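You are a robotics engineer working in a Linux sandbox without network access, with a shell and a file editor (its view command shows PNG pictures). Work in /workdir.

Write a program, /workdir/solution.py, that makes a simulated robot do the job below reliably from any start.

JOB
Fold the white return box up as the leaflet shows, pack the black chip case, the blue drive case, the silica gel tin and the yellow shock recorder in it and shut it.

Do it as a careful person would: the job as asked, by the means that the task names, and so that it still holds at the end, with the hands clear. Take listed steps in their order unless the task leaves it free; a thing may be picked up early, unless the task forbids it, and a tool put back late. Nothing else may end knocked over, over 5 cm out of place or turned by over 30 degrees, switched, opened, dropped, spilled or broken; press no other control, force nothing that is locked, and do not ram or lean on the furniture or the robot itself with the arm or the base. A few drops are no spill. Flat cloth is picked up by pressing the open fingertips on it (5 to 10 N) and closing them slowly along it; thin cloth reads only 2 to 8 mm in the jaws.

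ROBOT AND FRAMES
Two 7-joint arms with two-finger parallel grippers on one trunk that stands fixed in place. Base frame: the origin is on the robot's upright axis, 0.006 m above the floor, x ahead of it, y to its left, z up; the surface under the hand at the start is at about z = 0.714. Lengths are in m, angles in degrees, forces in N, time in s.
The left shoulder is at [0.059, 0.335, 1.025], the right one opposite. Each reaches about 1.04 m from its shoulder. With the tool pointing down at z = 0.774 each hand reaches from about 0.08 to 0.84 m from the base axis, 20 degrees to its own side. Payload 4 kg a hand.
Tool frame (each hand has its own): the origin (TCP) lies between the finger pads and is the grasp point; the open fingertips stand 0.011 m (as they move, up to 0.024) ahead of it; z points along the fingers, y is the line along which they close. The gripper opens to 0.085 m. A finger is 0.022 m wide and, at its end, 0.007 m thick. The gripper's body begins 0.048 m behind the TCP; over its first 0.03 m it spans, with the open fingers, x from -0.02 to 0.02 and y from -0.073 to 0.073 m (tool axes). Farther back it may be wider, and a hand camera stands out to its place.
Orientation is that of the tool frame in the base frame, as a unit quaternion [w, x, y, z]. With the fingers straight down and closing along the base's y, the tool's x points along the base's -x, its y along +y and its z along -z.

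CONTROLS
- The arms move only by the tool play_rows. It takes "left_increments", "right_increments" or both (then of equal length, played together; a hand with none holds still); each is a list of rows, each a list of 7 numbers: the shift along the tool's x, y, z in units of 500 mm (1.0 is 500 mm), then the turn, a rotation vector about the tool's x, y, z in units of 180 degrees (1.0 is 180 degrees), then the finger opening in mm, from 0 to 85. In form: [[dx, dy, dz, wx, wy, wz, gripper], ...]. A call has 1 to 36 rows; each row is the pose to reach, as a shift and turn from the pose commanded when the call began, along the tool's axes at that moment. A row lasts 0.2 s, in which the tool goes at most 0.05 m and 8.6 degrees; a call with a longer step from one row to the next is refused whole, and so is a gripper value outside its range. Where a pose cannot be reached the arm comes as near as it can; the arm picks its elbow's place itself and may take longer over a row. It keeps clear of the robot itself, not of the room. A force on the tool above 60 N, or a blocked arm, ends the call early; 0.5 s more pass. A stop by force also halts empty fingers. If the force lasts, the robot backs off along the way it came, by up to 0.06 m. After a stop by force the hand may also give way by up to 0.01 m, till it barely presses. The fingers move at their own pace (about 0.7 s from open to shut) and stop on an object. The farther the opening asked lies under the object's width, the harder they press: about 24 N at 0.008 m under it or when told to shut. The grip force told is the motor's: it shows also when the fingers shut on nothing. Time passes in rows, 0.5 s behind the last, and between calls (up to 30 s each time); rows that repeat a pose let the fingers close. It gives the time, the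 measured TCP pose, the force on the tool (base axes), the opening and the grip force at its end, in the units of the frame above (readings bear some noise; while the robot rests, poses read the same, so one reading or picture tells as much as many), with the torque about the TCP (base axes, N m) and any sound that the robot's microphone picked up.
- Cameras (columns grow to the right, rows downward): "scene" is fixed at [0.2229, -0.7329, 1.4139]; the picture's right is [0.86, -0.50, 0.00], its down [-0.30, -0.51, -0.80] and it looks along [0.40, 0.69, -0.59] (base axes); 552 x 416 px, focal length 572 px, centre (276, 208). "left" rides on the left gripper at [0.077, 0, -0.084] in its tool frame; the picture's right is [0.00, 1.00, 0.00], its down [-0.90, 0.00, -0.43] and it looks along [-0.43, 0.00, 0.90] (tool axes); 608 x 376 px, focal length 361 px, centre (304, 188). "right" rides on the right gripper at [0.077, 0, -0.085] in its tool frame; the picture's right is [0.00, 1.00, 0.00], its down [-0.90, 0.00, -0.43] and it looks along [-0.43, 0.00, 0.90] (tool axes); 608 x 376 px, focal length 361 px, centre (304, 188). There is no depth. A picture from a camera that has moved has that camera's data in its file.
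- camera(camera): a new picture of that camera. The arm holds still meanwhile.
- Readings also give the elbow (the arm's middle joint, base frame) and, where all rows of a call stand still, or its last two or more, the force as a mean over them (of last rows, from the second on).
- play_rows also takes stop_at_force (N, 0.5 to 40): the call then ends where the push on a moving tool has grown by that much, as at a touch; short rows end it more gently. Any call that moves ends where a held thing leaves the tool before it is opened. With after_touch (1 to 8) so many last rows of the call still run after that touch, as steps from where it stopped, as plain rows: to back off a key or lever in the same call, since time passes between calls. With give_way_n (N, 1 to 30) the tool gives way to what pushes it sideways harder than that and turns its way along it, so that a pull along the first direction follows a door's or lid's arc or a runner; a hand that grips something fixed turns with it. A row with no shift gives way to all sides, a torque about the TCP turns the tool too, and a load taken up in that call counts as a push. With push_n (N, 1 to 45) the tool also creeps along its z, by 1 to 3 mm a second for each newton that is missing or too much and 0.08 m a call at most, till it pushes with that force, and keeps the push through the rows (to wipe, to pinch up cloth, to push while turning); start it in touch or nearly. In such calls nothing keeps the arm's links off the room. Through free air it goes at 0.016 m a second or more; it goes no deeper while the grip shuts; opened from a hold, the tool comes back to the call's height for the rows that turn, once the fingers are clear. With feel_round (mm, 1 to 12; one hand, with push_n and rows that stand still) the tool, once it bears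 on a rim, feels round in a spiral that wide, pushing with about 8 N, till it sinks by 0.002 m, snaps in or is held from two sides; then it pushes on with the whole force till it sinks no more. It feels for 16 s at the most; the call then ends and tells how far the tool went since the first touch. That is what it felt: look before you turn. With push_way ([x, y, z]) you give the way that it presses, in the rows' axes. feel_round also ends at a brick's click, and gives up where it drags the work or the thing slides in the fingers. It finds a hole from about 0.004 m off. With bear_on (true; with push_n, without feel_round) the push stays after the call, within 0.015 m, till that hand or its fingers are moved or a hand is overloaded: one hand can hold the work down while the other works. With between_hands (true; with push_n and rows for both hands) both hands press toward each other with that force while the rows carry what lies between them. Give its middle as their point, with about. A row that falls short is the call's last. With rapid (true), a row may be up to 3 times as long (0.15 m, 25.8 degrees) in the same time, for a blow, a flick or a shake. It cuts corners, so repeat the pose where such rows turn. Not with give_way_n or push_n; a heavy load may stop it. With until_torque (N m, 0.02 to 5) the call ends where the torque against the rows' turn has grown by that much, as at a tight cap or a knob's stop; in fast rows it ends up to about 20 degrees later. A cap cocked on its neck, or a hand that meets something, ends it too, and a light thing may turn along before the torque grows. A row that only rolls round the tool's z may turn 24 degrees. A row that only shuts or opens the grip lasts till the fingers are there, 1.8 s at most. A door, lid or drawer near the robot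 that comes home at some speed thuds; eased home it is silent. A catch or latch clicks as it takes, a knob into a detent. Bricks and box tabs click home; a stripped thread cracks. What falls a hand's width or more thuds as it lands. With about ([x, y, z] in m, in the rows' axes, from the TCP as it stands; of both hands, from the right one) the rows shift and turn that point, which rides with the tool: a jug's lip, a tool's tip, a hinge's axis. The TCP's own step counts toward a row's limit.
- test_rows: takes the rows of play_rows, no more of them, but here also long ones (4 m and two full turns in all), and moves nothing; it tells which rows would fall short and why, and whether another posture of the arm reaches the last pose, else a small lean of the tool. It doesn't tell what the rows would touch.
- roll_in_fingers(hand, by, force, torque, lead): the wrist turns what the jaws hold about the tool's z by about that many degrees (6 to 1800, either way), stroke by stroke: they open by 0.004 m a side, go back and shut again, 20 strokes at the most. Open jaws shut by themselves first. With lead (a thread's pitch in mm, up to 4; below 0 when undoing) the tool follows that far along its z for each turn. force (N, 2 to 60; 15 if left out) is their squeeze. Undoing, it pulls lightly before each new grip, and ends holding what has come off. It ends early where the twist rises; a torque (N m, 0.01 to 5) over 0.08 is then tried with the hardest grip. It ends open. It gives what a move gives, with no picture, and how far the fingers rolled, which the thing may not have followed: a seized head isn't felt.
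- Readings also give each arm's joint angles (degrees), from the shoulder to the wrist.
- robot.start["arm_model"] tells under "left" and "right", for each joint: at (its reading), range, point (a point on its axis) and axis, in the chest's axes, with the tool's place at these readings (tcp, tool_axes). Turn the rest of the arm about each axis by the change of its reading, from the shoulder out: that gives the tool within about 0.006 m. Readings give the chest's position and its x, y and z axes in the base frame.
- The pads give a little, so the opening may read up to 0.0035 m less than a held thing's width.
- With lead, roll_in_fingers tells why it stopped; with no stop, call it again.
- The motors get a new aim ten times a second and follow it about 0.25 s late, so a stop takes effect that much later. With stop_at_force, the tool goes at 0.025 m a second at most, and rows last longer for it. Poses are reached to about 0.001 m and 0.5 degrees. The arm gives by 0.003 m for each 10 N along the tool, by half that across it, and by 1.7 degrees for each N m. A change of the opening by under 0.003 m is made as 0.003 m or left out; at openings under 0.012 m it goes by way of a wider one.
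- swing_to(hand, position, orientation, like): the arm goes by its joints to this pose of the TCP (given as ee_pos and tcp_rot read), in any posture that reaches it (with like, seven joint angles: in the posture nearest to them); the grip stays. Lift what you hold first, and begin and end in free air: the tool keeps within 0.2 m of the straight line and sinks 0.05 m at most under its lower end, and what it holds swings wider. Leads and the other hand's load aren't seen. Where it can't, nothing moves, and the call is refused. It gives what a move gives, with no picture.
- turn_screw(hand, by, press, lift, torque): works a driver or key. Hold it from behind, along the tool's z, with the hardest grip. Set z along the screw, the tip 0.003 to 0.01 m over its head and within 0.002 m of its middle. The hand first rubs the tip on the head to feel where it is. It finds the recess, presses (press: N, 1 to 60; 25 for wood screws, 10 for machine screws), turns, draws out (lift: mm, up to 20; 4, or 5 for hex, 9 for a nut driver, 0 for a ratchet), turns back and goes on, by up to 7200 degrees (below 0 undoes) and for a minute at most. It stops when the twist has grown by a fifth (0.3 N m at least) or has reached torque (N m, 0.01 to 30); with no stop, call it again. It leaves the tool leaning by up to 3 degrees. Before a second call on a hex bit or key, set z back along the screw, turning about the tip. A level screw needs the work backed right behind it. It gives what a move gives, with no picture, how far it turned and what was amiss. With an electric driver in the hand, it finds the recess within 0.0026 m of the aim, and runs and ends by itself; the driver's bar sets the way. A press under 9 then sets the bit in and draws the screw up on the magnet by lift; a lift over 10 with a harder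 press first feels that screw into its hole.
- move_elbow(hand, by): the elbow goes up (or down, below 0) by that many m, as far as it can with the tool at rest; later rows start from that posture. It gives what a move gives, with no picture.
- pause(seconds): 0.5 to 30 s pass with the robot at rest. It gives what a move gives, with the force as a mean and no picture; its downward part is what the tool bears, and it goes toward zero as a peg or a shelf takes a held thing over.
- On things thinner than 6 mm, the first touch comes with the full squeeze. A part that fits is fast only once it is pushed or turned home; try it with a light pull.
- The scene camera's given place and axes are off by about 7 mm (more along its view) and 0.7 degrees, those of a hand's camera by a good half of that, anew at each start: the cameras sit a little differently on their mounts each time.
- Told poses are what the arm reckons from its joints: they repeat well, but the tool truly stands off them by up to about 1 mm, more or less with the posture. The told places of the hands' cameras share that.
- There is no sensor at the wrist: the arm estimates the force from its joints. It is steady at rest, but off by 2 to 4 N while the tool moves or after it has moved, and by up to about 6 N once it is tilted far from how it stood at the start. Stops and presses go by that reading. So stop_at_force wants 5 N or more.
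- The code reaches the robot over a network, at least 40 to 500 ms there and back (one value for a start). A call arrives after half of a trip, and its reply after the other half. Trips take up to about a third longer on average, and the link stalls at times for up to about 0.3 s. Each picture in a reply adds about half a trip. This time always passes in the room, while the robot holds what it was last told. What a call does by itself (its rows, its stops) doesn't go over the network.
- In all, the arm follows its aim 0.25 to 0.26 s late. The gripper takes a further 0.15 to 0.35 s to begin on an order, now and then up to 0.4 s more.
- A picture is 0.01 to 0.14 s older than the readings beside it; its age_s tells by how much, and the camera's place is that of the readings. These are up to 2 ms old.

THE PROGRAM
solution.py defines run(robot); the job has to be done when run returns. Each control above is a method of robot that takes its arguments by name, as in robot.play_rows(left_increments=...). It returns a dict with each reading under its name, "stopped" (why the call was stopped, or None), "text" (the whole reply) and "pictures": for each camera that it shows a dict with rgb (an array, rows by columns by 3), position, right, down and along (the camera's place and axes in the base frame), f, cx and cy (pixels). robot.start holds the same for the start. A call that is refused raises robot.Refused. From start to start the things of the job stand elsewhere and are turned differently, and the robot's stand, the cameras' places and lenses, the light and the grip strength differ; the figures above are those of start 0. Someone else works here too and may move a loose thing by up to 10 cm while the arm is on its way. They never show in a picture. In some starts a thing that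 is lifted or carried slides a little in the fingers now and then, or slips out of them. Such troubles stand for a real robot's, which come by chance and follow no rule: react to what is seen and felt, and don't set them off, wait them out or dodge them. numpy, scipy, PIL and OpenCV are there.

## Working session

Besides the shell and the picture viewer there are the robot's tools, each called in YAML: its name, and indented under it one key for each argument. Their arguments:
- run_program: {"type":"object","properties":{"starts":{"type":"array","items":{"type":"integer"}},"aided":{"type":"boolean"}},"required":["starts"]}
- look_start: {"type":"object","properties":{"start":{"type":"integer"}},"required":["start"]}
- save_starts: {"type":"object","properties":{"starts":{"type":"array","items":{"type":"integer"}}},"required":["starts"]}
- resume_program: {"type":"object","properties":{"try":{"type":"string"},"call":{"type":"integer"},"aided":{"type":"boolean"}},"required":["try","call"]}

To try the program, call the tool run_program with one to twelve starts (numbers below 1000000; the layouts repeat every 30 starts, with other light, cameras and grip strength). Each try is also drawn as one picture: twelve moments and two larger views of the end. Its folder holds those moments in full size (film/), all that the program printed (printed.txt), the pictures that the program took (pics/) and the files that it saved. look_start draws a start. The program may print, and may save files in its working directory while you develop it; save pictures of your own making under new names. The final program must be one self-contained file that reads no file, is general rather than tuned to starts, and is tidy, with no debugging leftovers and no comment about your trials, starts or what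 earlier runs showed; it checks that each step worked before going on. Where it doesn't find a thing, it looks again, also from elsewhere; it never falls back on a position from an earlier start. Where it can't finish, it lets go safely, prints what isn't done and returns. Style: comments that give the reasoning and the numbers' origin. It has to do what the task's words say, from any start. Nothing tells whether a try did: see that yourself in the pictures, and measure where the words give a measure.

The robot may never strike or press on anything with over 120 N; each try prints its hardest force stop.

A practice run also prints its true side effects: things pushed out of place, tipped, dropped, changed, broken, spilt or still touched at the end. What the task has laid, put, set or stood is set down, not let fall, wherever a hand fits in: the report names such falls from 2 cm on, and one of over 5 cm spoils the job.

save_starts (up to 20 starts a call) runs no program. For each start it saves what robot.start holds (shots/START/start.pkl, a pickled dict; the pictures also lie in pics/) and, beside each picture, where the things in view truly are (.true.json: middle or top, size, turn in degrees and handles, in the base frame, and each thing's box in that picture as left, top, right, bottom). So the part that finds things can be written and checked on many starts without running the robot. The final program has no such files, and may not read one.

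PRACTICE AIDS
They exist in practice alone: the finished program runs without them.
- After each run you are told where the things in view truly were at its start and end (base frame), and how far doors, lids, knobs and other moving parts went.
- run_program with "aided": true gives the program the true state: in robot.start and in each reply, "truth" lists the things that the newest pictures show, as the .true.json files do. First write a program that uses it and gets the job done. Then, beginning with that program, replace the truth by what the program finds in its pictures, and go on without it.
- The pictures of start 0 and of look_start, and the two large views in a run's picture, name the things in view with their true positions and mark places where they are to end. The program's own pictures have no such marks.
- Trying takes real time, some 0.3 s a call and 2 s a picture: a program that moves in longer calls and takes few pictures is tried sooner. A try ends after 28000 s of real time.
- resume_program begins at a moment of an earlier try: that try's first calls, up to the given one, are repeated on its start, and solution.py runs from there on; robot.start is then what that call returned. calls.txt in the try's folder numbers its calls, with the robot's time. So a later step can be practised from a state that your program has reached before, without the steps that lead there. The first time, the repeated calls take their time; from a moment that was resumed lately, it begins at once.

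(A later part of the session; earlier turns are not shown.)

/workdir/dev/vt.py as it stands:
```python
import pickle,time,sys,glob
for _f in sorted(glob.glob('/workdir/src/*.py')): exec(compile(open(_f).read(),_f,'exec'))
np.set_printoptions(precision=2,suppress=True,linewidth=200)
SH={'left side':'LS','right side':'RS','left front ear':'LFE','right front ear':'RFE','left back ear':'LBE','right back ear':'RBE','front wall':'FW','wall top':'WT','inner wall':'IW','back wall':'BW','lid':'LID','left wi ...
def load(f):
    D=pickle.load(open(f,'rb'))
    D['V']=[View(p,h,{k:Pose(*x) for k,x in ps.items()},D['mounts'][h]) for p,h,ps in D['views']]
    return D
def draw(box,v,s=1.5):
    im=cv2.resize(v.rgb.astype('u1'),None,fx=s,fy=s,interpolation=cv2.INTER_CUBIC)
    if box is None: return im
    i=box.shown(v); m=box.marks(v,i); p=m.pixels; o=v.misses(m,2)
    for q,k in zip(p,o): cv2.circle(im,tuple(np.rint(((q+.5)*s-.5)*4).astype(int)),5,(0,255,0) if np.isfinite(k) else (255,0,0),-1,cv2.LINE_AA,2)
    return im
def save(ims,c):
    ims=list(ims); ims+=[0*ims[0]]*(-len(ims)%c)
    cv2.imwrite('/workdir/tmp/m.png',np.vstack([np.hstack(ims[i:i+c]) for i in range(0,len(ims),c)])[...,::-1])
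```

```bash
cd /workdir && ls dev runs | head -150 | tr '\n' ' '; cat dev/e7.py; cat dev/prim.py
```

```text
dev: build.sh c1.py e1.py e10.py e11.py e12.py e13.py e14.py e15.py e16.py e17.py e18.py e19.py e2.py e20.py e21.py e22.py e23.py e3.py e4.py e5.py e6.py e7.py e8.py e9.py ed.py hooks.py lay.py lib0.py mont.py ortho.py prim.py relook.py show.py t1.py t2.py t3.py t4.py t5.py t6.py top.py vt.py  runs: 003_start7 004_start7 005_start7 006_start7 007_start7 008_start7 009_start7 010_start7 011_start7 012_start7 013_start7 014_start7 015_start7 016_start7 017_start7 018_start7 019_start7 020_start7 021_start7 022_start7 023_start7 024_start7 025_start7 026_start7 027_start7 028_start7 029_start7 030_start7 031_start7 032_start7 033_start7 034_start7 035_start7 036_start7 037_start7 038_start7 039_start7 040_start7 041_start1 041_start16 041_start18 041_start2 041_start23 041_start37 042_start7 043_start7 044_start7 045_start7 046_start7 047_start7 048_start7 049_start11 049_start14 049_start15 049_start2 049_start22 049_start33 049_start5 049_start7 050_start0 050_start15 050_start3 051_start0 051_start15 051_start2 051_start3 052_start0 052_start15 052_start2 052_start3 def main(robot):
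    d=Dev(robot,B7()); rebase(d)
    h='right'
    o=-X
    u=lambda a:o*cs(a)+Z*sn(a)
    y=0
    Q=lambda a,f,r: V(-86.5,y,1.5)+54.5*u(a)+r*u(a+f)
    T=lambda a,f: Q(a,f,52)-13*u(max(a+f,90))+5*X*(a+f<90)
    d.go(h,T(0,14)*[1,1,0],*[T(0,f) for f in np.arange(20,51,6)],step=8)
    d.go(h,*[T(a,np.interp(a,[40,90],[50,36])) for a in np.arange(6,91,6)])
    d.wait(8)
    d.go(h,*[T(a,f) for a,f in zip(np.linspace(85,40,7),np.linspace(35,20,7))])
    p=d.at(h); d.go(h,[p[0]-5,0,115])
    for sy in (-1,):
        d.go(h,([-75,sy*135,115],lean(-Y,0,-X),0,pad(0,0)),[-75,sy*135,35])
        d.go(h,[-75,sy*108,35],step=5,tag='push'); d.wait(3)
        d.go(h,[-75,sy*135,35],step=8); d.go(h,[-75,sy*135,115])
    d.go(h,([-89,63,115],lean(-Y,20,-X),0,pad(0,0)+[11,0,0])); d.go(h,[-89,63,60])
    d.go(h,[-89,62,55],[-88,56,47],step=3,tag='ear down'); d.wait(3); d.go(h,[-88,56,70]); d.go(h,[-88,56,115])
    y=-55
    lead=pad(0,0)+[0,-7,0]
    d.go(h,([-165,y,115],lean(-Y,12,-X),0,pad(0,0)),[-165,y,115],[-165,y,115],[-165,y,115],(Q(40,20,34),None,0,lead))
    d.go(h,*[Q(a,f,36) for a,f in zip(np.linspace(45,88,8),np.linspace(22,45,8))])
    if d.ang('FW')<70: return
    d.go(h,*[Q(88,f,39) for f in np.arange(53,78,8)])
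    d.go(h,Q(88,85,42),Q(88,93,42))
    d.go(h,Q(88,98,44),Q(88,104,44))
    d.go(h,Q(88,110,44),Q(88,116,44))
    if d.F(h)[2]>20 or d.ang('FW')<70: return
    d.go(h,Q(88,121,45),Q(88,126,45))
    d.cam('right','left')
    p=d.at('left')
    d.go('left',[p[0],p[1],10],step=5)
    d.go('left',[p[0],p[1],120],[0,180,120])
    d.go('left',*[([0,180,120],rot(Z,a)@D) for a in (90,180,270)])
    g=70; c=V(-60,55,75)
    d.go('left',(c,lean(Y,12,X),g,pad(0,g)))
    d.show()
    d.cam('left','scene')
def V(*a): return np.array(a,float)
def lean(o,deg,y=Y):
    o=unit(o); return frame(-Z*cs(deg)-o*sn(deg),y)
def hold(d,h,xy,away,deg=22,y=Y,press=15,z=3):
    p=d.at(h)
    d.go(h,[p[0],p[1],max(p[2],90)],([*xy,90],lean(away,deg,y),0,pad(0,0)),[*xy,z+15])
    d.go(h,[*xy,z+2-press],step=6,tag='hold')
def park(d,h,xy,z=150):
    p=d.at(h); d.go(h,[p[0],p[1],max(p[2],z)],[*xy,z])
def fold(d,h,H,o,w,final,y,tilt=10,g=30,inter=10,name='',dwell=0):
    H=V(*H,1.5); o=unit(o)
    side=np.sign(o@y)
    P=lambda a,r: H+r*(o*cs(a)+Z*sn(a))
    p=d.at(h)
    d.go(h,[p[0],p[1],max(p[2],90)],(P(0,w+5)+88*Z,lean(o,tilt,y),g,pad(side,g)),P(0,w+5)+8*Z)
    d.go(h,P(0,w+5)-1.5*Z,P(0,w-inter)-1.5*Z,step=3,tag='scoop')
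    d.go(h,*[P(a,w-inter) for a in np.arange(6,min(final,60)+1,6)],tag=name)
    if final>60:
        d.go(h,*[P(a,w-inter*0.8) for a in np.arange(66,100,6)],tag=name)
        d.go(h,*[P(a,w-inter*np.interp(a,[100,final+4],[0.7,0.3])) for a in np.linspace(102,final+4,7)],tag=name)
        if dwell: d.wait(dwell)
        d.go(h,*[P(a,w-5) for a in np.linspace(final,final*0.4,7)],P(final*0.4,w+20),tag=name)
    else:
        d.go(h,P(final-10,w+3),P(final-20,w+15),step=6,tag=name)
def ear(d,h,sx,sy,final,R,dwell=0,z=16):
    H=V(83.3*sx,104*sy,z)
    def P(a,gap=0):
        u=V(sx*cs(a),-sy*sn(a),0); n=V(sx*sn(a),sy*cs(a),0)
        return H+np.interp(a,[30,120],[52,42])*u+n*(1.5+gap+11*abs(n@R[:,0])+11*abs(n@R[:,1]))
    p=d.at(h)
    d.go(h,[p[0],p[1],max(p[2],90)],(P(0,22)+57*Z,R,0,pad(0,0)),P(0,22))
    d.go(h,*[P(a) for a in np.linspace(0,20,3)],tag='ear')
    d.go(h,*[P(a) for a in np.linspace(30,50,3)],tag='ear')
    d.go(h,*[P(a) for a in np.linspace(60,final,9)],tag='ear')
    if dwell: d.wait(dwell)
    d.go(h,*[P(a) for a in np.linspace(final,60,8)],P(60)+50*Z,tag='ear')
def B7():
    B=Box([{'name':'white return box','centre':[0.472,-0.026,0.712],'foot_top_z':[0.71,0.713],'yaw':-88}]); return B

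def rebase(d):
    t=[t for t in d.A.last['truth'] if t['name']=='white return box'][0]
    z=d.B.o[2]; d.B=Box([t]); d.B.o[2]=z
def hold2(d,h,xy,R,want,z=3):
    p=d.at(h)
    d.go(h,[p[0],p[1],max(p[2],90)],([*xy,90],R,0,pad(0,0)),[*xy,z+15])
    F0=d.F(h); c=V(*xy,z-8)
    for k in range(3):
        d.go(h,c,step=6,tag='hold')
        e=V(*want)-(d.F(h)-F0)
        if np.abs(e).max()<2.5: break
        c=c-e*[0.7,0.7,0.5]
def fold2(d,h,H,o,w,final,y,tilt=10,g=30,inter=9,dwell=0,lift=45,under=10):
    H=V(*H,1.5); o=unit(o); side=np.sign(o@y)
    u=lambda a:o*cs(a)+Z*sn(a)
    P=lambda a,r: H+r*u(a)
    T=lambda a: P(a,w)-under*u(max(a,90))-o*np.interp(a,[60,90],[5,0])
    p=d.at(h)
    d.go(h,[p[0],p[1],max(p[2],90)],(P(0,w+5)+88*Z,lean(o,tilt,y),g,pad(side,g)),P(0,w+5)+8*Z)
    d.go(h,P(0,w+5)-1.5*Z,P(0,w-inter)-1.5*Z,step=4,tag='scoop')
    d.go(h,*[P(a,w-inter) for a in np.linspace(6,lift,7)],tag='lift')
    d.go(h,P(30,w-3),P(20,w+3),P(15,w+8),P(0,w+8),step=10,tag='rest')
    d.go(h,T(14),*[T(a) for a in np.arange(22,91,8)],step=8)
    d.go(h,*[T(a) for a in np.linspace(98,final,8)])
    if dwell: d.wait(dwell)
    d.go(h,*[T(a) for a in np.linspace(final,final*0.4,7)],P(final*0.4,w+20),tag='done')
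def ear2(d,h,sx,sy,final,R,dwell=0,z=14,start=-30):
    H=V(83.3*sx,102*sy,z)
    def P(a,gap=0):
        u=V(sx*cs(a),-sy*sn(a),0); n=V(sx*sn(a),sy*cs(a),0)
        return H+np.interp(a,[30,120],[50,42])*u+n*(1.5+gap+11*abs(n@R[:,0])+11*abs(n@R[:,1]))
    p=d.at(h)
    d.go(h,[p[0],p[1],max(p[2],90)],(P(start,8)+57*Z,R,0,pad(0,0)),P(start,8))
    d.go(h,*[P(a) for a in np.linspace(start,50,7)],tag='ear')
    d.go(h,*[P(a) for a in np.linspace(62,final,7)],tag='ear')
    if dwell: d.wait(dwell)
    d.go(h,*[P(a) for a in np.linspace(final,50,6)],P(50)+50*Z,tag='ear')
def run(robot):
    try: main(robot)
    except SystemExit: pass
def lidpt(bw,ld,s,y,n=0):
    u=lambda a:V(cs(a),0,sn(a))
    return V(86.5,y,1.5)+51*u(bw)+s*u(bw+ld)+n*u(bw+ld+90)
KNOWN={}
def survey(d,cams=('scene','left','right')):
    A=KNOWN
    for c in cams:
        for t in d.robot.camera(camera=c)['truth']:
            if t['name'][17:] in SH: A[SH[t['name'][17:]]]=t['now']
            if t['name']=='white return box': A['box']=t
    log({k:x for k,x in A.items() if k in('BW','LID','LW','RW','FL')},'box' in A and (v(d.B.L(A['box']['centre'])),A['box']['yaw']+90-d.B.a))
    return A
def rebase2(d,A):
    z=d.B.o[2]; d.B=Box([A['box']]); d.B.o[2]=z
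```

```bash
cd /workdir && grep -l -i click runs/*/log.txt runs/*/printed.txt 2>/dev/null; f=$(grep -l -i click runs/*/log.txt | head -1); cat $f | cut -c1-250 | head -60
```

```text
runs/032_start7/log.txt
resume 223.3 223.5
226s  l:[-83.4 54.5 10.2] F[0 1 2] g40 box[0 0 2]0/0 LFE=90 IW=108 FW=90 WT=70 LS=90 RS=90 LBE=76 RBE=76  
[89.8, 69.8, 108.2] 0.1 0.0403
227s  l:[-82.5 55.5 10.5] F[1 0 1] g20  
[89.8, 69.8, 108.2] 0.0 0.0204
229s  l:[-82.5 55.5 10.4] F[1 0 1] g11  
[89.8, 69.7, 108.4] 10.4 0.0107
230s  l:[-82.6 55.5 10.3] F[1 1 2] g9 box[1 -1 2]0/0  
[90.0, 70.7, 109.5] 19.2 0.0092
231s  l:[-82.6 55.5 10.2] F[1 0 2] g9  
[90.0, 70.7, 109.4] 19.5 0.0092
234s wait box[-0 -1 2]0/0  
[90.0, 70.8, 109.3]
235s  l:[-82.5 55.5 10.2] F[-1 2 13] g9 box[1 -1 2]0/0  
[89.9, 71.1, 109.0] 19.6 0.0092
236s  l:[-82.7 55.3 9.0] F[-2 5 22] g9 IW=101 WT=79  
[89.7, 79.0, 101.4] 20.0 0.0092
238s  l:[-83.0 54.9 9.0] F[1 0 2] g9 box[-0 -1 2]0/0  
239s  r:[-82.9 -54.3 62.1] F[-0 1 0] g0  
240s  r:[-82.3 -54.8 56.8] F[-2 -1 12] g0  
[89.8, 80.0, 100.5]
242s  r:[-82.0 -54.8 56.6] F[-4 -2 24] g0  ['heard: click, click']
[90.1, 80.0, 100.4]
243s  r:[-81.8 -54.8 56.4] F[-6 -3 33] g0  
[90.3, 80.4, 100.1]
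243s  r:[-82.2 -54.7 61.4] F[-0 2 -2] g0 IW=100 WT=81  
246s  r:[-0.1 -199.8 149.8] F[0 1 -0] g0  
248s  l:[-83.0 55.0 9.2] F[1 0 1] g40  
250s  l:[-83.2 55.3 108.8] F[1 -1 0] g40  
255s wait  
[89.5, 80.9, 98.2]
```

```bash
cd /workdir && ls runs/052_start0 runs/052_start0/film runs/052_start0/pics | tr '\n' ' '; cat dev/show.py; cat dev/ed.py
```

```text
runs/052_start0: calls.txt film film.png log.txt look005.pkl look006.pkl look007.pkl look008.pkl look009.pkl look010.pkl look011.pkl look012.pkl look013.pkl parts004.pkl pics printed.txt solution.py state0.txt state1.txt state2.txt state3.txt state4.txt state5.txt state6.txt state7.txt state8.txt  runs/052_start0/film: 00_0s.png 01_24s.png 02_35s.png 03_64s.png 04_80s.png 05_113s.png 06_127s.png 07_157s.png 08_185s.png 09_224s.png 10_254s.png 11_314s.png  runs/052_start0/pics: 000_left.json 000_left.png 000_right.json 000_right.png 000_scene.json 000_scene.png 004_left.json 004_left.png 005_right.json 005_right.png 009_left.json 009_left.png 012_right.json 012_right.png 024_right.json 024_right.png 040_right.json 040_right.png 053_left.json 053_left.png 067_left.json 067_left.png 088_left.json 088_left.png 100_right.json 100_right.png 119_right.json 119_right.png 134_right.json 134_right.png 147_right.json 147_right.png exec(open('/workdir/dev/vt.py').read())
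ims=[]
for a in sys.argv[1:]:
    f,w=(a.split(':')+['after'])[:2]; D=load('runs/'+f+'.pkl')
    ims+=[draw(None if w=='raw' else Box({**D['after'],**D[w]}),v) for v in D['V']]
save(ims,2)
def sub(f,*pairs):
    p='/workdir/'+(f if '/' in f else 'src/'+f)+'.py'; s=open(p).read()
    for a,b in zip(pairs[::2],pairs[1::2]):
        if isinstance(a,tuple):
            i=s.find(a[0]); j=s.find(a[1],i+1) if a[1] else len(s)
            if i<0 or j<0: print('MISSING',f,a); continue
            s=s[:i]+b+s[j:]
        elif s.count(a)!=1: print('COUNT',f,s.count(a),repr(a[:80]))
        else: s=s.replace(a,b)
    open(p,'w').write(s)
```

View /workdir/runs/052_start0/film/11_314s.png

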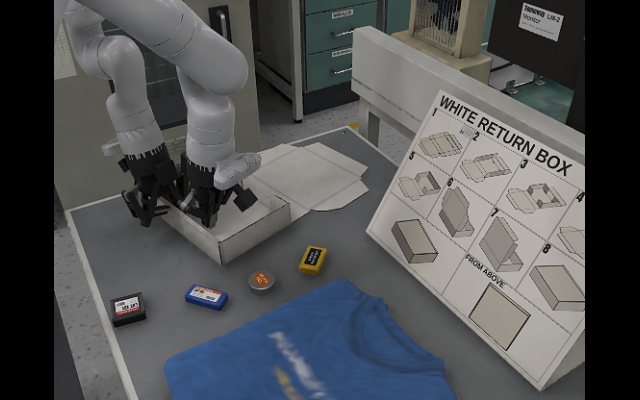

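```bash
cd /workdir && cat runs/031_start7/log.txt | cut -c1-200 | tail -20; grep -h "WT=" runs/03[3-9]_start7/log.txt | cut -c1-200 | head
```

```text
228s  l:[-82.0 0.0 55.6] F[-2 5 18] g0  
['stopped', 'text', 't', "left joints allow a turn about the tool's z of", 'chest position', 'chest axes', 'truth', 'pictures']
229s  l:[-81.8 -0.0 55.5] F[-4 7 28] g0  
['stopped', 'text', 't', "left joints allow a turn about the tool's z of", 'chest position', 'chest axes', 'truth', 'pictures']
230s  l:[-81.3 0.0 55.3] F[-5 8 38] g0  
['stopped', 'text', 't', "left joints allow a turn about the tool's z of", 'chest position', 'chest axes', 'truth', 'pictures']
235s wait box[1 -0 2]0/0  
237s  l:[-82.2 0.3 69.8] F[1 2 1] g0  
241s wait  
242s  l:[-19.9 -0.3 109.9] F[1 -1 0] g83  
245s  l:[230.2 24.0 18.2] F[1 1 -0] g0  
246s hold l:[230.9 23.7 6.4] F[-3 3 16] g0 box[1 -1 2]0/0  
247s hold l:[230.9 23.7 6.3] F[-4 6 23] g0  
248s hold l:[230.9 23.6 6.3] F[0 5 25] g0  
251s  r:[219.3 -144.6 9.3] F[1 1 -1] g0 box[0 0 2]0/0  
253s scoop r:[219.7 -138.6 -0.4] F[-3 -15 6] g0  
254s lift r:[219.5 -138.0 3.6] F[0 -14 -1] g0 RW=5 IW=107  
256s lift r:[219.6 -136.3 11.1] F[0 -14 -4] g0 box[0 1 2]0/0 RW=15  
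257s lift r:[219.0 -114.2 22.0] F[-0 0 -1] g0 RW=0  
258s rest r:[219.5 -148.5 0.9] F[1 1 0] g0  
258s  r:[-82.2 -20.1 62.3] F[-1 1 -1] g0 box[0 0 2]0/0 WT=81 IW=98 FW=90 LFE=90 RS=90 LS=90 RBE=76 LBE=76  
261s  r:[-80.1 -20.2 53.8] F[-4 -3 20] g0 WT=86 IW=94  
258s  r:[-82.5 -19.2 62.6] F[-0 1 -0] g0 box[0 0 2]0/0 WT=81 IW=98 FW=90 LFE=90 RS=90 LS=90 RBE=76 LBE=76  
260s  r:[-80.6 -19.3 53.8] F[-3 -3 20] g0 WT=86 IW=93  
321s hold r:[-81.7 -79.5 58.6] F[-3 -3 28] g0 WT=90 IW=89  
320s  r:[-83.7 -65.9 35.8] F[1 0 -1] g36 box[0 0 2]0/0 WT=86 IW=93 FW=89 RS=90 LFE=90 RBE=76 LS=90 LBE=76  
258s  r:[-82.5 -19.2 62.6] F[-0 1 -0] g0 box[0 0 2]0/0 WT=81 IW=98 FW=90 LFE=90 RS=90 LS=90 RBE=76 LBE=76  
260s  r:[-80.4 -19.2 53.0] F[-5 -4 28] g0 WT=93 IW=86  
395s  r:[-84.2 -65.8 33.6] F[1 2 -0] g30 box[0 0 2]0/0 LW=3 WT=92 FW=90 IW=87 RS=90 LID=39 LS=92 LFE=90  
446s  l:[95.7 135.9 152.3] F[0 0 1] g30 r:[95.4 -135.2 151.6] F[1 1 -1] g30 box[0 0 2]0/0 RW=49 LW=49 LID=48 RBE=95 LBE=95 RS=90 LS=92 BW=47 WT=92  
```

```bash
cd /workdir && python3 -c "
from PIL import Image
im=Image.open('runs/052_start0/film/11_314s.png').crop((100,130,320,280)).resize((880,600),Image.LANCZOS); im.save('tmp/m.png')"; sed -n '150,165p' runs/052_start0/calls.txt | cut -c1-200
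```

```text
(no output)
```

View /workdir/tmp/m.png

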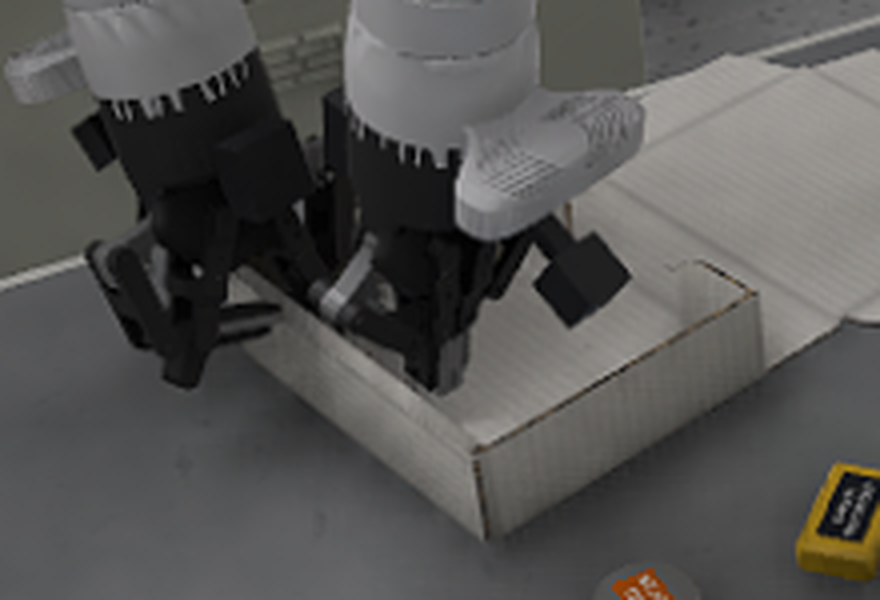

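```bash
cd /workdir && for r in 029 030 031; do echo "#### $r"; sed -n '/^def main/,$p' runs/${r}_start7/solution.py | head -24 | cut -c1-170; grep -v "^\['stopped" runs/${r}_start7/log.txt | tail -22 | cut -c1-150; done
```

```text
#### 029
def main(robot):
    d=Dev(robot,B7()); rebase(d)
    h='right'
    o=-X
    u=lambda a:o*cs(a)+Z*sn(a)
    y=0
    Q=lambda a,f,r: V(-86.5,y,1.5)+54.5*u(a)+r*u(a+f)
    T=lambda a,f: Q(a,f,52)-13*u(max(a+f,90))+5*X*(a+f<90)
    d.go(h,T(0,14)*[1,1,0],*[T(0,f) for f in np.arange(20,51,6)],step=8)
    d.go(h,*[T(a,np.interp(a,[40,90],[50,36])) for a in np.arange(6,91,6)])
    d.wait(8)
    d.go(h,*[T(a,f) for a,f in zip(np.linspace(85,40,7),np.linspace(35,20,7))])
    p=d.at(h); d.go(h,[p[0]-5,0,115])
    for sy in (-1,):
        d.go(h,([-75,sy*135,115],lean(-Y,0,-X),0,pad(0,0)),[-75,sy*135,35])
        d.go(h,[-75,sy*108,35],step=5,tag='push'); d.wait(3)
        d.go(h,[-75,sy*135,35],step=8); d.go(h,[-75,sy*135,115])
    d.go(h,([-89,63,115],lean(-Y,20,-X),0,pad(0,0)+[11,0,0])); d.go(h,[-89,63,60])
    d.go(h,[-89,62,55],[-88,56,47],step=3,tag='ear down'); d.wait(3); d.go(h,[-88,56,70]); d.go(h,[-88,56,115])
    y=-55
    lead=pad(0,0)+[0,-7,0]
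    d.go(h,([-165,y,115],lean(-Y,12,-X),0,pad(0,0)),[-165,y,115],[-165,y,115],[-165,y,115],(Q(40,20,34),None,0,lead))
    d.go(h,*[Q(a,f,36) for a,f in zip(np.linspace(45,88,8),np.linspace(22,45,8))])
    if d.ang('FW')<70: return
163s push r:[-75.7 -113.0 35.0] F[-1 -9 1] g0 RFE=89 RS=92  
167s wait box[0 1 2]0/0  
168s  r:[-75.4 -135.3 34.7] F[0 2 -1] g0  
169s  r:[-76.0 -135.5 114.6] F[1 1 -2] g0  
171s  r:[-89.6 63.5 114.7] F[1 -0 -1] g0  
172s  r:[-89.6 62.4 59.8] F[1 2 0] g0  
174s ear down r:[-87.4 56.2 49.2] F[2 0 4] g0 FW=45 LS=86  
178s wait LFE=83  
178s  r:[-88.7 55.6 69.9] F[1 2 -0] g0  
179s  r:[-88.9 55.7 115.7] F[1 1 -2] g0  
182s  r:[-147.7 -54.4 67.9] F[-5 2 6] g0 IW=40 WT=26 FW=17 LFE=76  
184s  r:[-64.1 -55.7 83.0] F[-2 -1 2] g0 IW=32 WT=19 LS=82 FW=86 RS=90 LFE=89  
186s  r:[-50.5 -55.0 67.9] F[-2 0 6] g0 IW=44 WT=32 FW=90 LFE=93  
186s  r:[-47.6 -55.1 56.3] F[-3 -1 7] g0 WT=52 LFE=96  
187s  r:[-45.4 -54.4 49.7] F[-0 1 6] g0 WT=65 LS=86  
188s  r:[-47.8 -54.2 40.1] F[2 0 6] g0 IW=43 WT=84 LS=89 LFE=93  
189s  r:[-48.7 -54.5 33.1] F[3 2 6] g0 WT=97 FW=88 LFE=90  
191s  l:[47.0 25.0 10.5] F[2 0 -2] g0  
194s  l:[0.5 180.3 120.3] F[0 1 1] g0 box[-1 1 2]0/0 IW=41  
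200s  l:[0.5 180.2 120.0] F[1 -1 -2] g0 box[-2 1 2]0/0  
201s  l:[-58.7 55.1 74.7] F[1 -2 0] g70  
201s  l:[-58.7 55.1 74.7] F[1 -2 0] g70 r:[-49.2 -54.4 32.7] F[3 2 6] g0  
#### 030
def main(robot):
    d=Dev(robot,B7()); rebase(d)
    h='left'
    d.go(h,[-60,55,10],step=10)
    for g,z in [(52,10),(40,8),(28,8),(20,8),(14,8),(8,8)]:
        c=V(-88.5+max(g,10)/2,55,z)
        d.go(h,(c,None,g,pad(0,g)),c,c,step=3)
        if g==28:
            p=d.at('right'); d.go('right',p+[0,0,80],[-40,-180,130])
    d.wait(2)
    d.cam('left')
    d.go(h,(c,None,40,pad(0,g)),c,c,c)
    d.go(h,c+100*Z)
    d.wait(3)
    d.cam('left','scene')
    hold2(d,'left',(230,25),lean(Y,20,X),[0,4,30]); rebase(d)
    h='right'
    H=V(235,-96.7,1.5); o=-Y; w=43.8; inter=10
    u=lambda a:o*cs(a)+Z*sn(a)
    P=lambda a,r: H+r*u(a)
    T=lambda a: P(a,w)-8*u(max(a,90))-o*np.interp(a,[60,90],[5,0])
    d.go(h,(P(0,w+5)+88*Z,lean(o,0,-X),0,pad(0,0)+[-11,0,0]),P(0,w+5)+8*Z)
    d.cam('right')
    d.go(h,P(0,w+5)-1.5*Z,P(0,w-inter)-1.5*Z,step=4,tag='scoop')
203s  l:[-60.0 55.2 9.8] F[2 0 1] g70 box[0 0 2]0/0 LFE=90 RFE=90 IW=40 FW=88 WT=97 LS=90 RS=90 RBE=76 LBE=76  
205s  l:[-62.0 55.6 9.9] F[1 -0 0] g52 box[1 -1 2]-1/0  
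206s  l:[-68.0 54.8 7.8] F[2 -0 1] g42 box[-1 -2 2]-1/0 IW=45  
208s  l:[-74.1 55.6 7.8] F[2 -1 0] g28 box[0 0 3]0/0 IW=61  ['stopped in row 5 (left hand): the held thing left the tool; the commanded pose is now th
210s  r:[-40.1 -180.1 130.1] F[1 1 -1] g0  
211s  l:[-78.3 54.7 8.3] F[2 -1 1] g24 box[-2 0 3]0/1 IW=75 WT=88  
213s  l:[-80.8 54.6 8.1] F[0 -2 2] g20 box[-2 0 3]1/1 IW=88 WT=80  
214s  l:[-83.9 54.9 8.2] F[1 -1 -0] g12 box[-1 0 3]1/1 IW=106 WT=70  
217s wait box[-1 0 3]0/0 IW=108 FW=90  
219s  l:[-83.6 54.9 8.1] F[1 -1 -0] g40 box[-1 0 2]0/0  
220s  l:[-83.5 55.0 108.1] F[1 -1 2] g40  
223s wait  
226s  l:[230.0 24.4 18.3] F[2 -1 -1] g0  
228s hold l:[230.9 24.0 6.5] F[-3 3 15] g0 box[-0 -1 2]0/0  
229s hold l:[230.8 23.9 6.4] F[-3 4 22] g0  
230s hold l:[230.9 24.0 6.4] F[1 3 24] g0  
232s  r:[235.1 -144.9 9.7] F[1 0 0] g0 box[0 0 2]0/0  
234s scoop r:[234.6 -138.2 0.0] F[-1 -8 -0] g0  
236s lift r:[235.0 -127.3 15.0] F[-0 0 -0] g0  
237s lift r:[235.2 -118.7 27.3] F[-0 -1 -2] g0  
240s wait  
242s rest r:[234.4 -148.0 1.0] F[-0 1 0] g0  
#### 031
def main(robot):
    d=Dev(robot,B7()); rebase(d)
    h='left'
    c=V(-82,0,80)
    d.go(h,(c,lean(Y,0,X),0,pad(0,0)),c,c,c,[-82,0,60])
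    for z in (52,47,42,37):
        d.go(h,[-82,0,z],step=3); log([k for k in d.A.last if not k.startswith(('left_','right_'))])
    d.wait(5)
    d.go(h,[-82,0,70],step=5); d.wait(3)
    d.go(h,([-20,0,110],lean(X,25,X),85,pad(0,0))); d.cam('left')
    hold2(d,'left',(230,25),lean(Y,20,X),[0,4,30]); rebase(d)
    h='right'
    H=V(220,-96.7,1.5); o=-Y; w=43.8; inter=16
    u=lambda a:o*cs(a)+Z*sn(a)
    P=lambda a,r: H+r*u(a)
    T=lambda a: P(a,w)-8*u(max(a,90))-o*np.interp(a,[60,90],[5,0])
    d.go(h,(P(0,w+5)+88*Z,lean(o,0,-X),0,pad(0,0)+[-11,0,0]),P(0,w+5)+8*Z)
    d.cam('right')
    d.go(h,P(0,w+5)-3.5*Z,P(0,w-inter)-3.5*Z,step=4,tag='scoop')
    d.go(h,*[P(a,w-inter) for a in np.linspace(4,12,3)],tag='lift')
    d.go(h,*[P(a,w-inter) for a in np.linspace(18,30,3)],tag='lift')
    d.go(h,*[P(a,w-inter) for a in np.linspace(36,48,3)],tag='lift')
    d.go(h,P(30,w-3),P(20,w+3),P(15,w+8),P(0,w+8),step=10,tag='rest')
resume 223.3 223.5
226s  l:[-82.2 0.2 60.1] F[1 1 2] g0 box[0 0 2]0/0 WT=70 IW=108 FW=90 RFE=90 LS=90 RS=90 LBE=76 RBE=76  
227s  l:[-82.1 0.0 55.8] F[-0 3 9] g0  
228s  l:[-82.0 0.0 55.6] F[-2 5 18] g0  
229s  l:[-81.8 -0.0 55.5] F[-4 7 28] g0  
230s  l:[-81.3 0.0 55.3] F[-5 8 38] g0  
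235s wait box[1 -0 2]0/0  
237s  l:[-82.2 0.3 69.8] F[1 2 1] g0  
241s wait  
242s  l:[-19.9 -0.3 109.9] F[1 -1 0] g83  
245s  l:[230.2 24.0 18.2] F[1 1 -0] g0  
246s hold l:[230.9 23.7 6.4] F[-3 3 16] g0 box[1 -1 2]0/0  
247s hold l:[230.9 23.7 6.3] F[-4 6 23] g0  
248s hold l:[230.9 23.6 6.3] F[0 5 25] g0  
251s  r:[219.3 -144.6 9.3] F[1 1 -1] g0 box[0 0 2]0/0  
253s scoop r:[219.7 -138.6 -0.4] F[-3 -15 6] g0  
254s lift r:[219.5 -138.0 3.6] F[0 -14 -1] g0 RW=5 IW=107  
256s lift r:[219.6 -136.3 11.1] F[0 -14 -4] g0 box[0 1 2]0/0 RW=15  
257s lift r:[219.0 -114.2 22.0] F[-0 0 -1] g0 RW=0  
258s rest r:[219.5 -148.5 0.9] F[1 1 0] g0  
```

```bash
cd /workdir && grep -c "left the tool" runs/05*/log.txt | tr '\n' ' '; for f in runs/05[12]*/log.txt; do if grep -q "left the tool" $f; then echo "## $f"; awk '/left the tool/{c=14} c>0{print; c--}' $f | grep -v "test\|LOOK\|pic" | cut -c1-110 | head -14; fi; done | head -70
```

```text
runs/050_start0/log.txt:0 runs/050_start15/log.txt:0 runs/050_start3/log.txt:0 runs/051_start0/log.txt:0 runs/051_start15/log.txt:0 runs/051_start2/log.txt:0 runs/051_start3/log.txt:0 runs/052_start0/log.txt:0 runs/052_start15/log.txt:1 runs/052_start2/log.txt:0 runs/052_start3/log.txt:0 ## runs/052_start15/log.txt
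  284s r[-171 -3 11] F[-1 -1 1] g30 L[-8 -0]c-91 x=512 y=-13  stopped in row 3 (right hand): the held thing le
  287s r[-141 1 33] F[-1 -1 0] g30 L[-10 -0]c-90 
  291s r[-171 1 1] F[-3 0 1] g30 L[-10 -0]c-90 
  296s r[-50 1 91] F[-3 -3 3] g30 L[-10 -0]c-90 x=531 y=24 IW=7 FW=68 WT=8 
  305s 
  307s r[-142 1 118] F[-0 0 1] g30 L[-10 0]c-90 IW=1 FW=37 WT=1 
  313s r[-87 -122 171] F[-1 -3 -2] g85 L[-13 -45]c47 
FAILED raise_front the front wall stands at 37 degrees
END 312.9
```

```bash
cd /workdir && cat dev/e12.py dev/e18.py dev/e19.py dev/e20.py dev/e23.py; grep -n "def pad\|def frame" -A6 dev/lib0.py
```

```text
def lidpt(bw,ld,s,y,n=0):
    u=lambda a:V(cs(a),0,sn(a))
    return V(86.5,y,1.5)+51*u(bw)+s*u(bw+ld)+n*u(bw+ld+90)
def main(robot):
    d=Dev(robot,B7()); rebase(d)
    c=V(-82,-20,62)
    d.go('right',(c+40*Z,lean(Y,0,-X),0,pad(0,0)),c)
    d.go('right',[-81,-20,40],step=3)
    d.go('right',c); park(d,'left',(0,250))
    d.go('left',*[([100,250,150],rot(Z,a)@D,0) for a in (180,90,0)])
    hold2(d,'right',(50,-30),lean(-Y,22,-X),[0,0,25])
    ear2(d,'left',1,1,160,lean(Y,0),8,start=65); d.wait(1)
    park(d,'left',(0,200)); park(d,'right',(0,-200))
    hold2(d,'left',(50,30),lean(Y,22,-X),[0,0,25])
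    ear2(d,'right',1,-1,165,lean(Y,0),3,start=65); d.wait(1)
    park(d,'right',(0,-200)); park(d,'left',(200,250)); d.cam('scene'); rebase(d)
    items=[([0.285,-0.227],82,51,(-33,42)),([0.53,-0.228],0,46,(-33,-42)),([0.394,-0.236],30,32,(32,42)),([0.636,-0.23],154,36,(32,-42))]
    h='right'
    for xy,yaw,w,to in items:
        p=d.B.L([*xy,0.71]); R=rot(Z,yaw-d.B.a)@D; off=pad(0,w)*[0,0,1]
        d.go(h,([p[0],p[1],100],R,w+20,off),[p[0],p[1],25],[p[0],p[1],10],[p[0],p[1],3])
        c=[p[0],p[1],3]
        d.go(h,(c,None,w-6),c,c)
        d.go(h,[p[0],p[1],90],([*to,90],D if yaw<90 else rot(Z,180)@D),[*to,25],[*to,12],[*to,6],[*to,6])
        d.go(h,([*to,6],None,w+10),[*to,6],[*to,6],[*to,100],tag='put')
    h='right'; R=lean(-Y,40,-X); c=V(-83,-66,35)
    d.go(h,(c-70*R[:,2],R,36,pad(0,0)),c-20*R[:,2],c-10*R[:,2],c)
    d.go(h,(c,None,0),c,c,c,tag='pinch')
    H=V(-88,0,0)
    d.go(h,*[(H+rot(Y,-a)@(c-H),rot(Y,-a)@R) for a in (2,4,6,8,10)],tag='tilt')
    L=lean(Y,30,-X)
    d.go('left',([225,165,100],L,0,pad(0,0)),[225,165,12],[225,145,12],[225,130,12],tag='under')
    d.both([[225,y,z] for y,z in zip(np.linspace(130,122,6),np.linspace(12,25,6))],[(H+rot(Y,-a)@(c-H)-Z*(10-a)*0.7,rot(Y,-a)@R) for a in (10,8,6,4,2,0)],tag='down')
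    P=lambda a:lidpt(a,0,np.interp(a,[20,90],[88,110]),np.interp(a,[20,70],[122,112]),np.interp(a,[20,90],[-25,-8.5]))
    d.go('left',*[P(a) for a in np.arange(24,43,6)])
    d.go('left',*[P(a) for a in np.arange(48,67,6)])
    d.go('left',*[P(a) for a in np.arange(72,91,6)])
    d.cam('left','scene')
    d.go('left',*[lidpt(90,a,110,112,-8.5) for a in np.arange(6,43,6)])
    d.go('left',*[lidpt(90,a,110,112,-8.5) for a in np.arange(48,79,6)])
    d.cam('left','scene'); d.wait(10)
    d.go('left',*[lidpt(a,a-12,110,112,-8.5) for a in np.arange(86,40,-5)])
    p=d.at('left'); d.go('left',p+[10,100,50]); d.wait(2)
    d.cam('left','scene')
def main(robot):
    d=Dev(robot,B7()); d.B=Box([{'name':'white return box','centre':[0.467,-0.023,0.712],'foot_top_z':[0.71,0.713],'yaw':-88}])
    d.go('left',*[lidpt(90,a,110,112,-8.5) for a in (7,14,21,28)]); survey(d); d.wait(10); survey(d)
    d.go('left',*[lidpt(a,(a-50)*0.7,110,np.interp(a,[62,86],[135,114]),-12) for a in np.arange(86,61,-4)])
    p=d.at('left'); d.go('left',p+[10,70,0]); d.wait(1)
    A=survey(d); rebase2(d,A)
    def W(k,a,s=130,g=0,r=32,gam=25,bw=72,ld=20,n=0):
        U=V(cs(bw+ld),0,sn(bw+ld)); N=V(-U[2],0,U[0]); p=lidpt(bw,ld,s,k*96.7,n)
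        U=V(cs(92),0,sn(92)); N=V(-U[2],0,U[0])
        Q=rot(U,k*a)
        return (p+Q@(k*r*Y),Q@frame(-U*cs(gam)-k*Y*sn(gam),k*N),g,pad(0,0))
    b0,l0=A['BW'],A['LID']
    d.go('left',W(1,0,108,70,90,25,b0,l0),W(1,0,108,70,32,25,b0,l0))
    d.go('left',*[W(1,0,108+22*t,70-50*t,32,25,b0+(72-b0)*t,l0+(20-l0)*t,10*t) for t in np.linspace(0,1,8)]); survey(d)
    d.go('left',*[W(1,0)]*3,tag='pinch'); survey(d)
    h='right'; p=d.at(h); R=lean(-Y,40,-X)
    d.go(h,(p,None,30),p,p); d.go(h,p-60*R[:,2],([0,-230,200],lean(-Y,10,-X))); survey(d)
    d.go('right',*[([30,-230,230],rot(Z,a)@D) for a in (90,180,270)])
    d.go(h,W(-1,0,170,50,70),W(-1,0,130,50)); d.go(h,*[W(-1,0)]*4,tag='pinch'); survey(d)
    B=lambda *L,**kw:d.both([W(1,*x) for x in L],[W(-1,*x) for x in L],**kw)
    B(*[(a,) for a in range(7,71,7)])
    for h,k in(('left',1),('right',-1)):
        d.go(h,*[W(k,a) for a in np.arange(77,134,7)])
        for a in (140,147,153): d.go(h,W(k,a))
        survey(d); d.wait(15)
        d.go(h,*[W(k,a) for a in np.arange(147,69 if k>0 else 95,-7)])
    d.go(h,*[W(-1,98,130,24)]*3); d.go(h,W(-1,98,160,24,75)); survey(d)
    d.go('right',*[([-60,-200,220],rot(Z,a)@D) for a in (180,90)])
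    d.go('left',*[W(1,a) for a in (77,84,91,98,105,112,105,98)])
    A=survey(d); keep=d.B; rebase2(d,A)
    R=lean(-Y,40,-X); c=V(-83,-66,35)
    d.go(h,(c-70*R[:,2],R,36,pad(0,0)),c-20*R[:,2],c-10*R[:,2],c)
    d.go(h,(c,None,0),c,c,c,tag='pinch'); d.go(h,c-6*Z,step=3)
    d.B=keep; h='left'
    d.go(h,*[W(1,98,130,24)]*3); d.go(h,W(1,98,160,24,75))
    d.go('left',([100,100,300],rot(Z,90)@D))
    A=survey(d); rebase2(d,A)
    bw,ld=A['BW'],A['LID']
    def Fl(a,r,g):
        t=bw+ld+a; U=V(cs(t),0,sn(t)); N=V(-U[2],0,U[0])
        return (lidpt(bw,ld,163.3,20)+r*U,frame(-U,N),g,pad(0,0))
    d.go(h,Fl(21,80,80),Fl(21,10,80)); d.go(h,*[Fl(21,10,0)]*5,tag='pinch'); survey(d)
    d.go(h,*[Fl(a,10,0) for a in np.arange(28,106,7)]); survey(d); d.wait(8)
    d.go(h,*[Fl(a,10,0) for a in np.arange(98,60,-7)]); d.go(h,*[Fl(63,10,24)]*3); d.go(h,Fl(63,70,24)); 
    A=survey(d); rebase2(d,A); bw,ld=A['BW'],A['LID']
    L=lean(Y,45,-X)
    d.go(h,[60,180,260],(lidpt(bw,ld,90,150,-30),L,0),lidpt(bw,ld,90,78,-30))
    P=lambda t:lidpt(bw+(90-bw)*t,ld+(30-ld)*t,90,78,np.interp(t,[0,0.5],[-30,-8.5]))
    d.go(h,*[P(t) for t in np.linspace(0,1,10)]); survey(d)
    d.go(h,*[lidpt(90,a,90,78,-8.5) for a in (35,40,45)]); survey(d)
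def main(robot):
    d=Dev(robot,B7()); d.B=Box([{'name':'white return box','centre':[0.467,-0.021,0.712],'foot_top_z':[0.71,0.713],'yaw':-87}])
    def W(k,a,s=130,g=0,r=32,gam=25,bw=72,ld=20,n=0):
        p=lidpt(bw,ld,s,k*96.7,n)
        U=V(cs(92),0,sn(92)); N=V(-U[2],0,U[0])
        Q=rot(U,k*a)
        return (p+Q@(k*r*Y),Q@frame(-U*cs(gam)-k*Y*sn(gam),k*N),g,pad(0,0))
    h='left'
    d.go('right',*[W(-1,a) for a in (91,84,77)])
    d.go(h,*[W(1,a) for a in (77,84,91,98)])
    d.go(h,*[W(1,98,130,24)]*3); d.go(h,W(1,98,160,24,75))
    d.go('left',([60,80,290],rot(Z,90)@D))
    A=survey(d); bw,ld=A['BW'],A['LID']
    def Fl(a,r,g,y=35):
        t=bw+ld+a; U=V(cs(t),0,sn(t)); N=V(-U[2],0,U[0])
        return (lidpt(bw,ld,163.3,y)+r*U,frame(-U,N),g,pad(0,0))
    keep=d.B; rebase2(d,A)
    d.go(h,Fl(-5,75,60),Fl(-5,10,60)); d.go(h,*[Fl(-5,10,0)]*5,tag='pinch'); survey(d)
    now=d.B; d.B=keep; h='right'
    d.go(h,*[W(-1,84,130,26)]*3); d.go(h,W(-1,84,160,26,80))
    d.go('right',*[([-60,-200,220],rot(Z,a)@D) for a in (180,90)])
    d.B=now
    A=survey(d); rebase2(d,A)
    R=lean(-Y,40,-X); c=V(-83,-66,35)
    d.go(h,(c-70*R[:,2],R,36,pad(0,0)),c-20*R[:,2],c-10*R[:,2],c)
    d.go(h,(c,None,0),c,c,c,tag='pinch'); d.go(h,c-6*Z,step=3)
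    h='left'; b0,l0=A['BW'],A['LID']; P=[]
    for t in np.linspace(0,1,12):
        bw=b0+(48-b0)*t; ld=l0+(12-l0)*t; P.append(Fl(-5+65*t,10,0))
    d.go(h,*P); survey(d)
    d.go(h,*[Fl(a,10,0) for a in np.arange(67,110,7)]); survey(d); d.wait(10)
    d.go(h,*[Fl(a,10,0) for a in np.arange(102,60,-7)]); d.go(h,*[Fl(63,10,24)]*3); d.go(h,Fl(63,70,24)); 
    A=survey(d); rebase2(d,A); bw,ld=A['BW'],A['LID']
    L=lean(Y,45,-X)
    d.go(h,[60,180,260],(lidpt(bw,ld,60,150,-30),L,0),lidpt(bw,ld,60,78,-30))
    P=lambda t:lidpt(bw+(90-bw)*t,ld+(25-ld)*t,60,78,np.interp(t,[0,0.5],[-30,-8.5]))
    d.go(h,*[P(t) for t in np.linspace(0,1,10)]); survey(d)
    d.go(h,*[lidpt(90,a,60,78,-8.5) for a in (30,35,40,45)]); survey(d)
def main(robot):
    d=Dev(robot,B7()); d.B=Box([{'name':'white return box','centre':[0.461,-0.019,0.712],'foot_top_z':[0.71,0.713],'yaw':-86}])
    h='right'; p=d.at(h); R=lean(-Y,40,-X)
    d.go(h,(p,None,30),p,p); d.go(h,p-60*R[:,2],([-30,-200,130],lean(-Y,45,-X),0)); A=survey(d); rebase2(d,A); bw,ld=A['BW'],A['LID']
    d.go(h,lidpt(bw,ld,125,-130,34),lidpt(bw,ld,125,-101,34),lidpt(bw,ld,125,-101,34),step=8)
    d.go(h,lidpt(bw,ld,125,-150,34))
    h='left'
    for a in (45,50,55,60,65,70,74):
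        d.go(h,lidpt(90,a,60,78,-8.5)); survey(d,('right',))
    survey(d)
def main(robot):
    d=Dev(robot,B7()); d.B=Box([{'name':'white return box','centre':[0.444,-0.021,0.712],'foot_top_z':[0.71,0.713],'yaw':-81}])
    u=lambda a:V(cs(a),0,sn(a))
    Fp=lambda ld,f,r:lidpt(90,ld,163.3,0)+r*u(90+ld+f)-1.5*u(180+ld+f)
    h='right'; Rt=lambda t:rot(Y,-t)@lean(-Y,0,-X); R=Rt(30); g=50; lead=pad(1,g)
    d.go(h,[-100,-150,150],(Fp(67,63,24)+50*Z,R,g,lead)); d.go(h,Fp(68,63,24),step=10); survey(d)
    h='left'; p=d.at(h); L=lean(Y,25,-X); leadL=pad(0,0)+[0,7,0]
    d.go(h,p+[5,0,25],step=8)
    d.go(h,([110,0,100],L,0,leadL),[110,0,44]); d.go(h,[92,0,44],step=5); survey(d)
    for ld,f,e in ((69,72,1),(70,82,2),(71,92,3),(71,100,4),(75,100,4),(79,100,4),(80.5,98,4)):
        d.both([V(92-e,0,44)],[Fp(ld,f,24)+e*X],step=3)
    survey(d)
    p=d.at('right')
    for t,e in ((22,4),(16,2),(10,0),(5,-2),(0,-4)):
        d.both([V(92-max(e,0),0,44)],[([p[0]+e,0,57],Rt(t))],step=3)
    survey(d)
    for t,z in ((-4,57),(-8,57),(-12,57)): d.go('right',([p[0]-4,0,z],Rt(t))); survey(d)
    d.wait(3)
    d.go('right',[p[0]-4,0,80],step=5); survey(d)
    d.go('left',[110,0,44],step=5); survey(d)
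    park(d,'right',(-100,-200)); park(d,'left',(0,200)); survey(d); d.wait(10); survey(d)
10:def frame(z,y):
11-    z=unit(z); y=np.array(y,float); y=unit(y-z*(y@z)); return np.c_[np.cross(y,z),y,z]
12-def rot(ax,deg): return Rot.from_rotvec(unit(ax)*np.radians(deg)).as_matrix()
13-class Arms:
14-    def __init__(s,robot):
15-        s.r=robot; s.last=robot.start
16-        s.p={};s.R={};s.g={}
--
59:def pad(side,g): return np.array([0,side*g/2,tipz(g)])
60-D=frame([0,0,-1],[0,1,0])
61-X,Y,Z=np.eye(3)
62-class Dev:
63-    def __init__(s,robot,B=None):
64-        s.robot=robot; s.A=Arms(robot); s.B=B or Box(robot.start['truth']); s.off={h:pad(0,0) for h in HANDS}; s.st={}
65-        if robot.start['t']>0:
```

```bash
cd /workdir && ls shots | tr '\n' ' '; cat dev/lay.py | head -40; python3 - <<'P'
import json,glob
f=sorted(glob.glob('shots/0/**/*.true.json',recursive=True)); print(f)
for g in f:
  d=json.load(open(g))
  for t in (d if isinstance(d,list) else d['things']):
    if 'white return box ' not in t['name']: print({k:v for k,v in t.items() if k in('name','centre','size','yaw','foot_top_z')})
  break
P
```

```text
0 1 10 11 12 13 14 15 16 17 18 19 2 20 21 22 23 24 25 26 27 28 29 3 4 5 6 7 8 9 import json,glob,numpy as np
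def things(s):
    th={}
    for f in glob.glob(f'/workdir/shots/{s}/pics/*.true.json'):
        for t in json.load(open(f))['things']:
            n=t['name']
            if n.startswith('folded'): n+=str(round(t['centre'][2],2))+str(round(t['centre'][0],2))
            th[n]=t
    return th
if __name__=='__main__':
  for s in range(30):
    th=things(s); b=th['white return box']; o=np.array(b['centre'][:2]); a=(b['yaw']+90+180)%360-180; c,sn=np.cos(np.radians(a)),np.sin(np.radians(a)); R=np.array([[c,-sn],[sn,c]])
    L=lambda n:(np.round(R.T@(np.array(th[n]['centre'][:2])-o)*1000).astype(int).tolist() if n in th else None)
    d=lambda x,y:'%.2f/%.2f'%tuple(np.linalg.norm(o+R@[x/1e3,y/1e3]-[0.06,k*0.335]) for k in(1,-1))
    print(s,o,int(a),'flap',d(343,0),'LW',d(225,140),'RW',d(225,-140),'lid',d(225,0),'base',d(0,0),'leaf',L('return box leaflet'),int(th['return box leaflet']['yaw']+90-a) if 'return box leaflet' in th else '',*[L(n) for n in('black chip case','blue drive case','silica gel tin','yellow shock recorder')])
['shots/0/pics/000_left.true.json', 'shots/0/pics/000_right.true.json', 'shots/0/pics/000_scene.true.json']
{'name': 'white return box', 'centre': [0.49, 0.116, 0.716], 'size': [0.203, 0.173, 0.003], 'yaw': -70.0, 'foot_top_z': [0.714, 0.717]}
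{'name': 'black chip case', 'centre': [0.264, -0.03, 0.723], 'size': [0.051, 0.051, 0.017], 'yaw': 170.0, 'foot_top_z': [0.714, 0.731]}
{'name': 'blue drive case', 'centre': [0.385, -0.071, 0.723], 'size': [0.068, 0.032, 0.017], 'yaw': -51.0, 'foot_top_z': [0.714, 0.731]}
{'name': 'silica gel tin', 'centre': [0.48, -0.089, 0.723], 'size': [0.046, 0.045, 0.017], 'yaw': -90.0, 'foot_top_z': [0.714, 0.731]}
{'name': 'yellow shock recorder', 'centre': [0.584, -0.086, 0.723], 'size': [0.06, 0.036, 0.018], 'yaw': 43.0, 'foot_top_z': [0.714, 0.732]}
{'name': 'folded blue t-shirt', 'centre': [0.453, -0.313, 0.744], 'size': [0.286, 0.372, 0.02], 'yaw': -89.0, 'foot_top_z': [0.734, 0.754]}
{'name': 'folded blue t-shirt', 'centre': [0.47, -0.308, 0.724], 'size': [0.286, 0.372, 0.02], 'yaw': -92.0, 'foot_top_z': [0.711, 0.736]}
```

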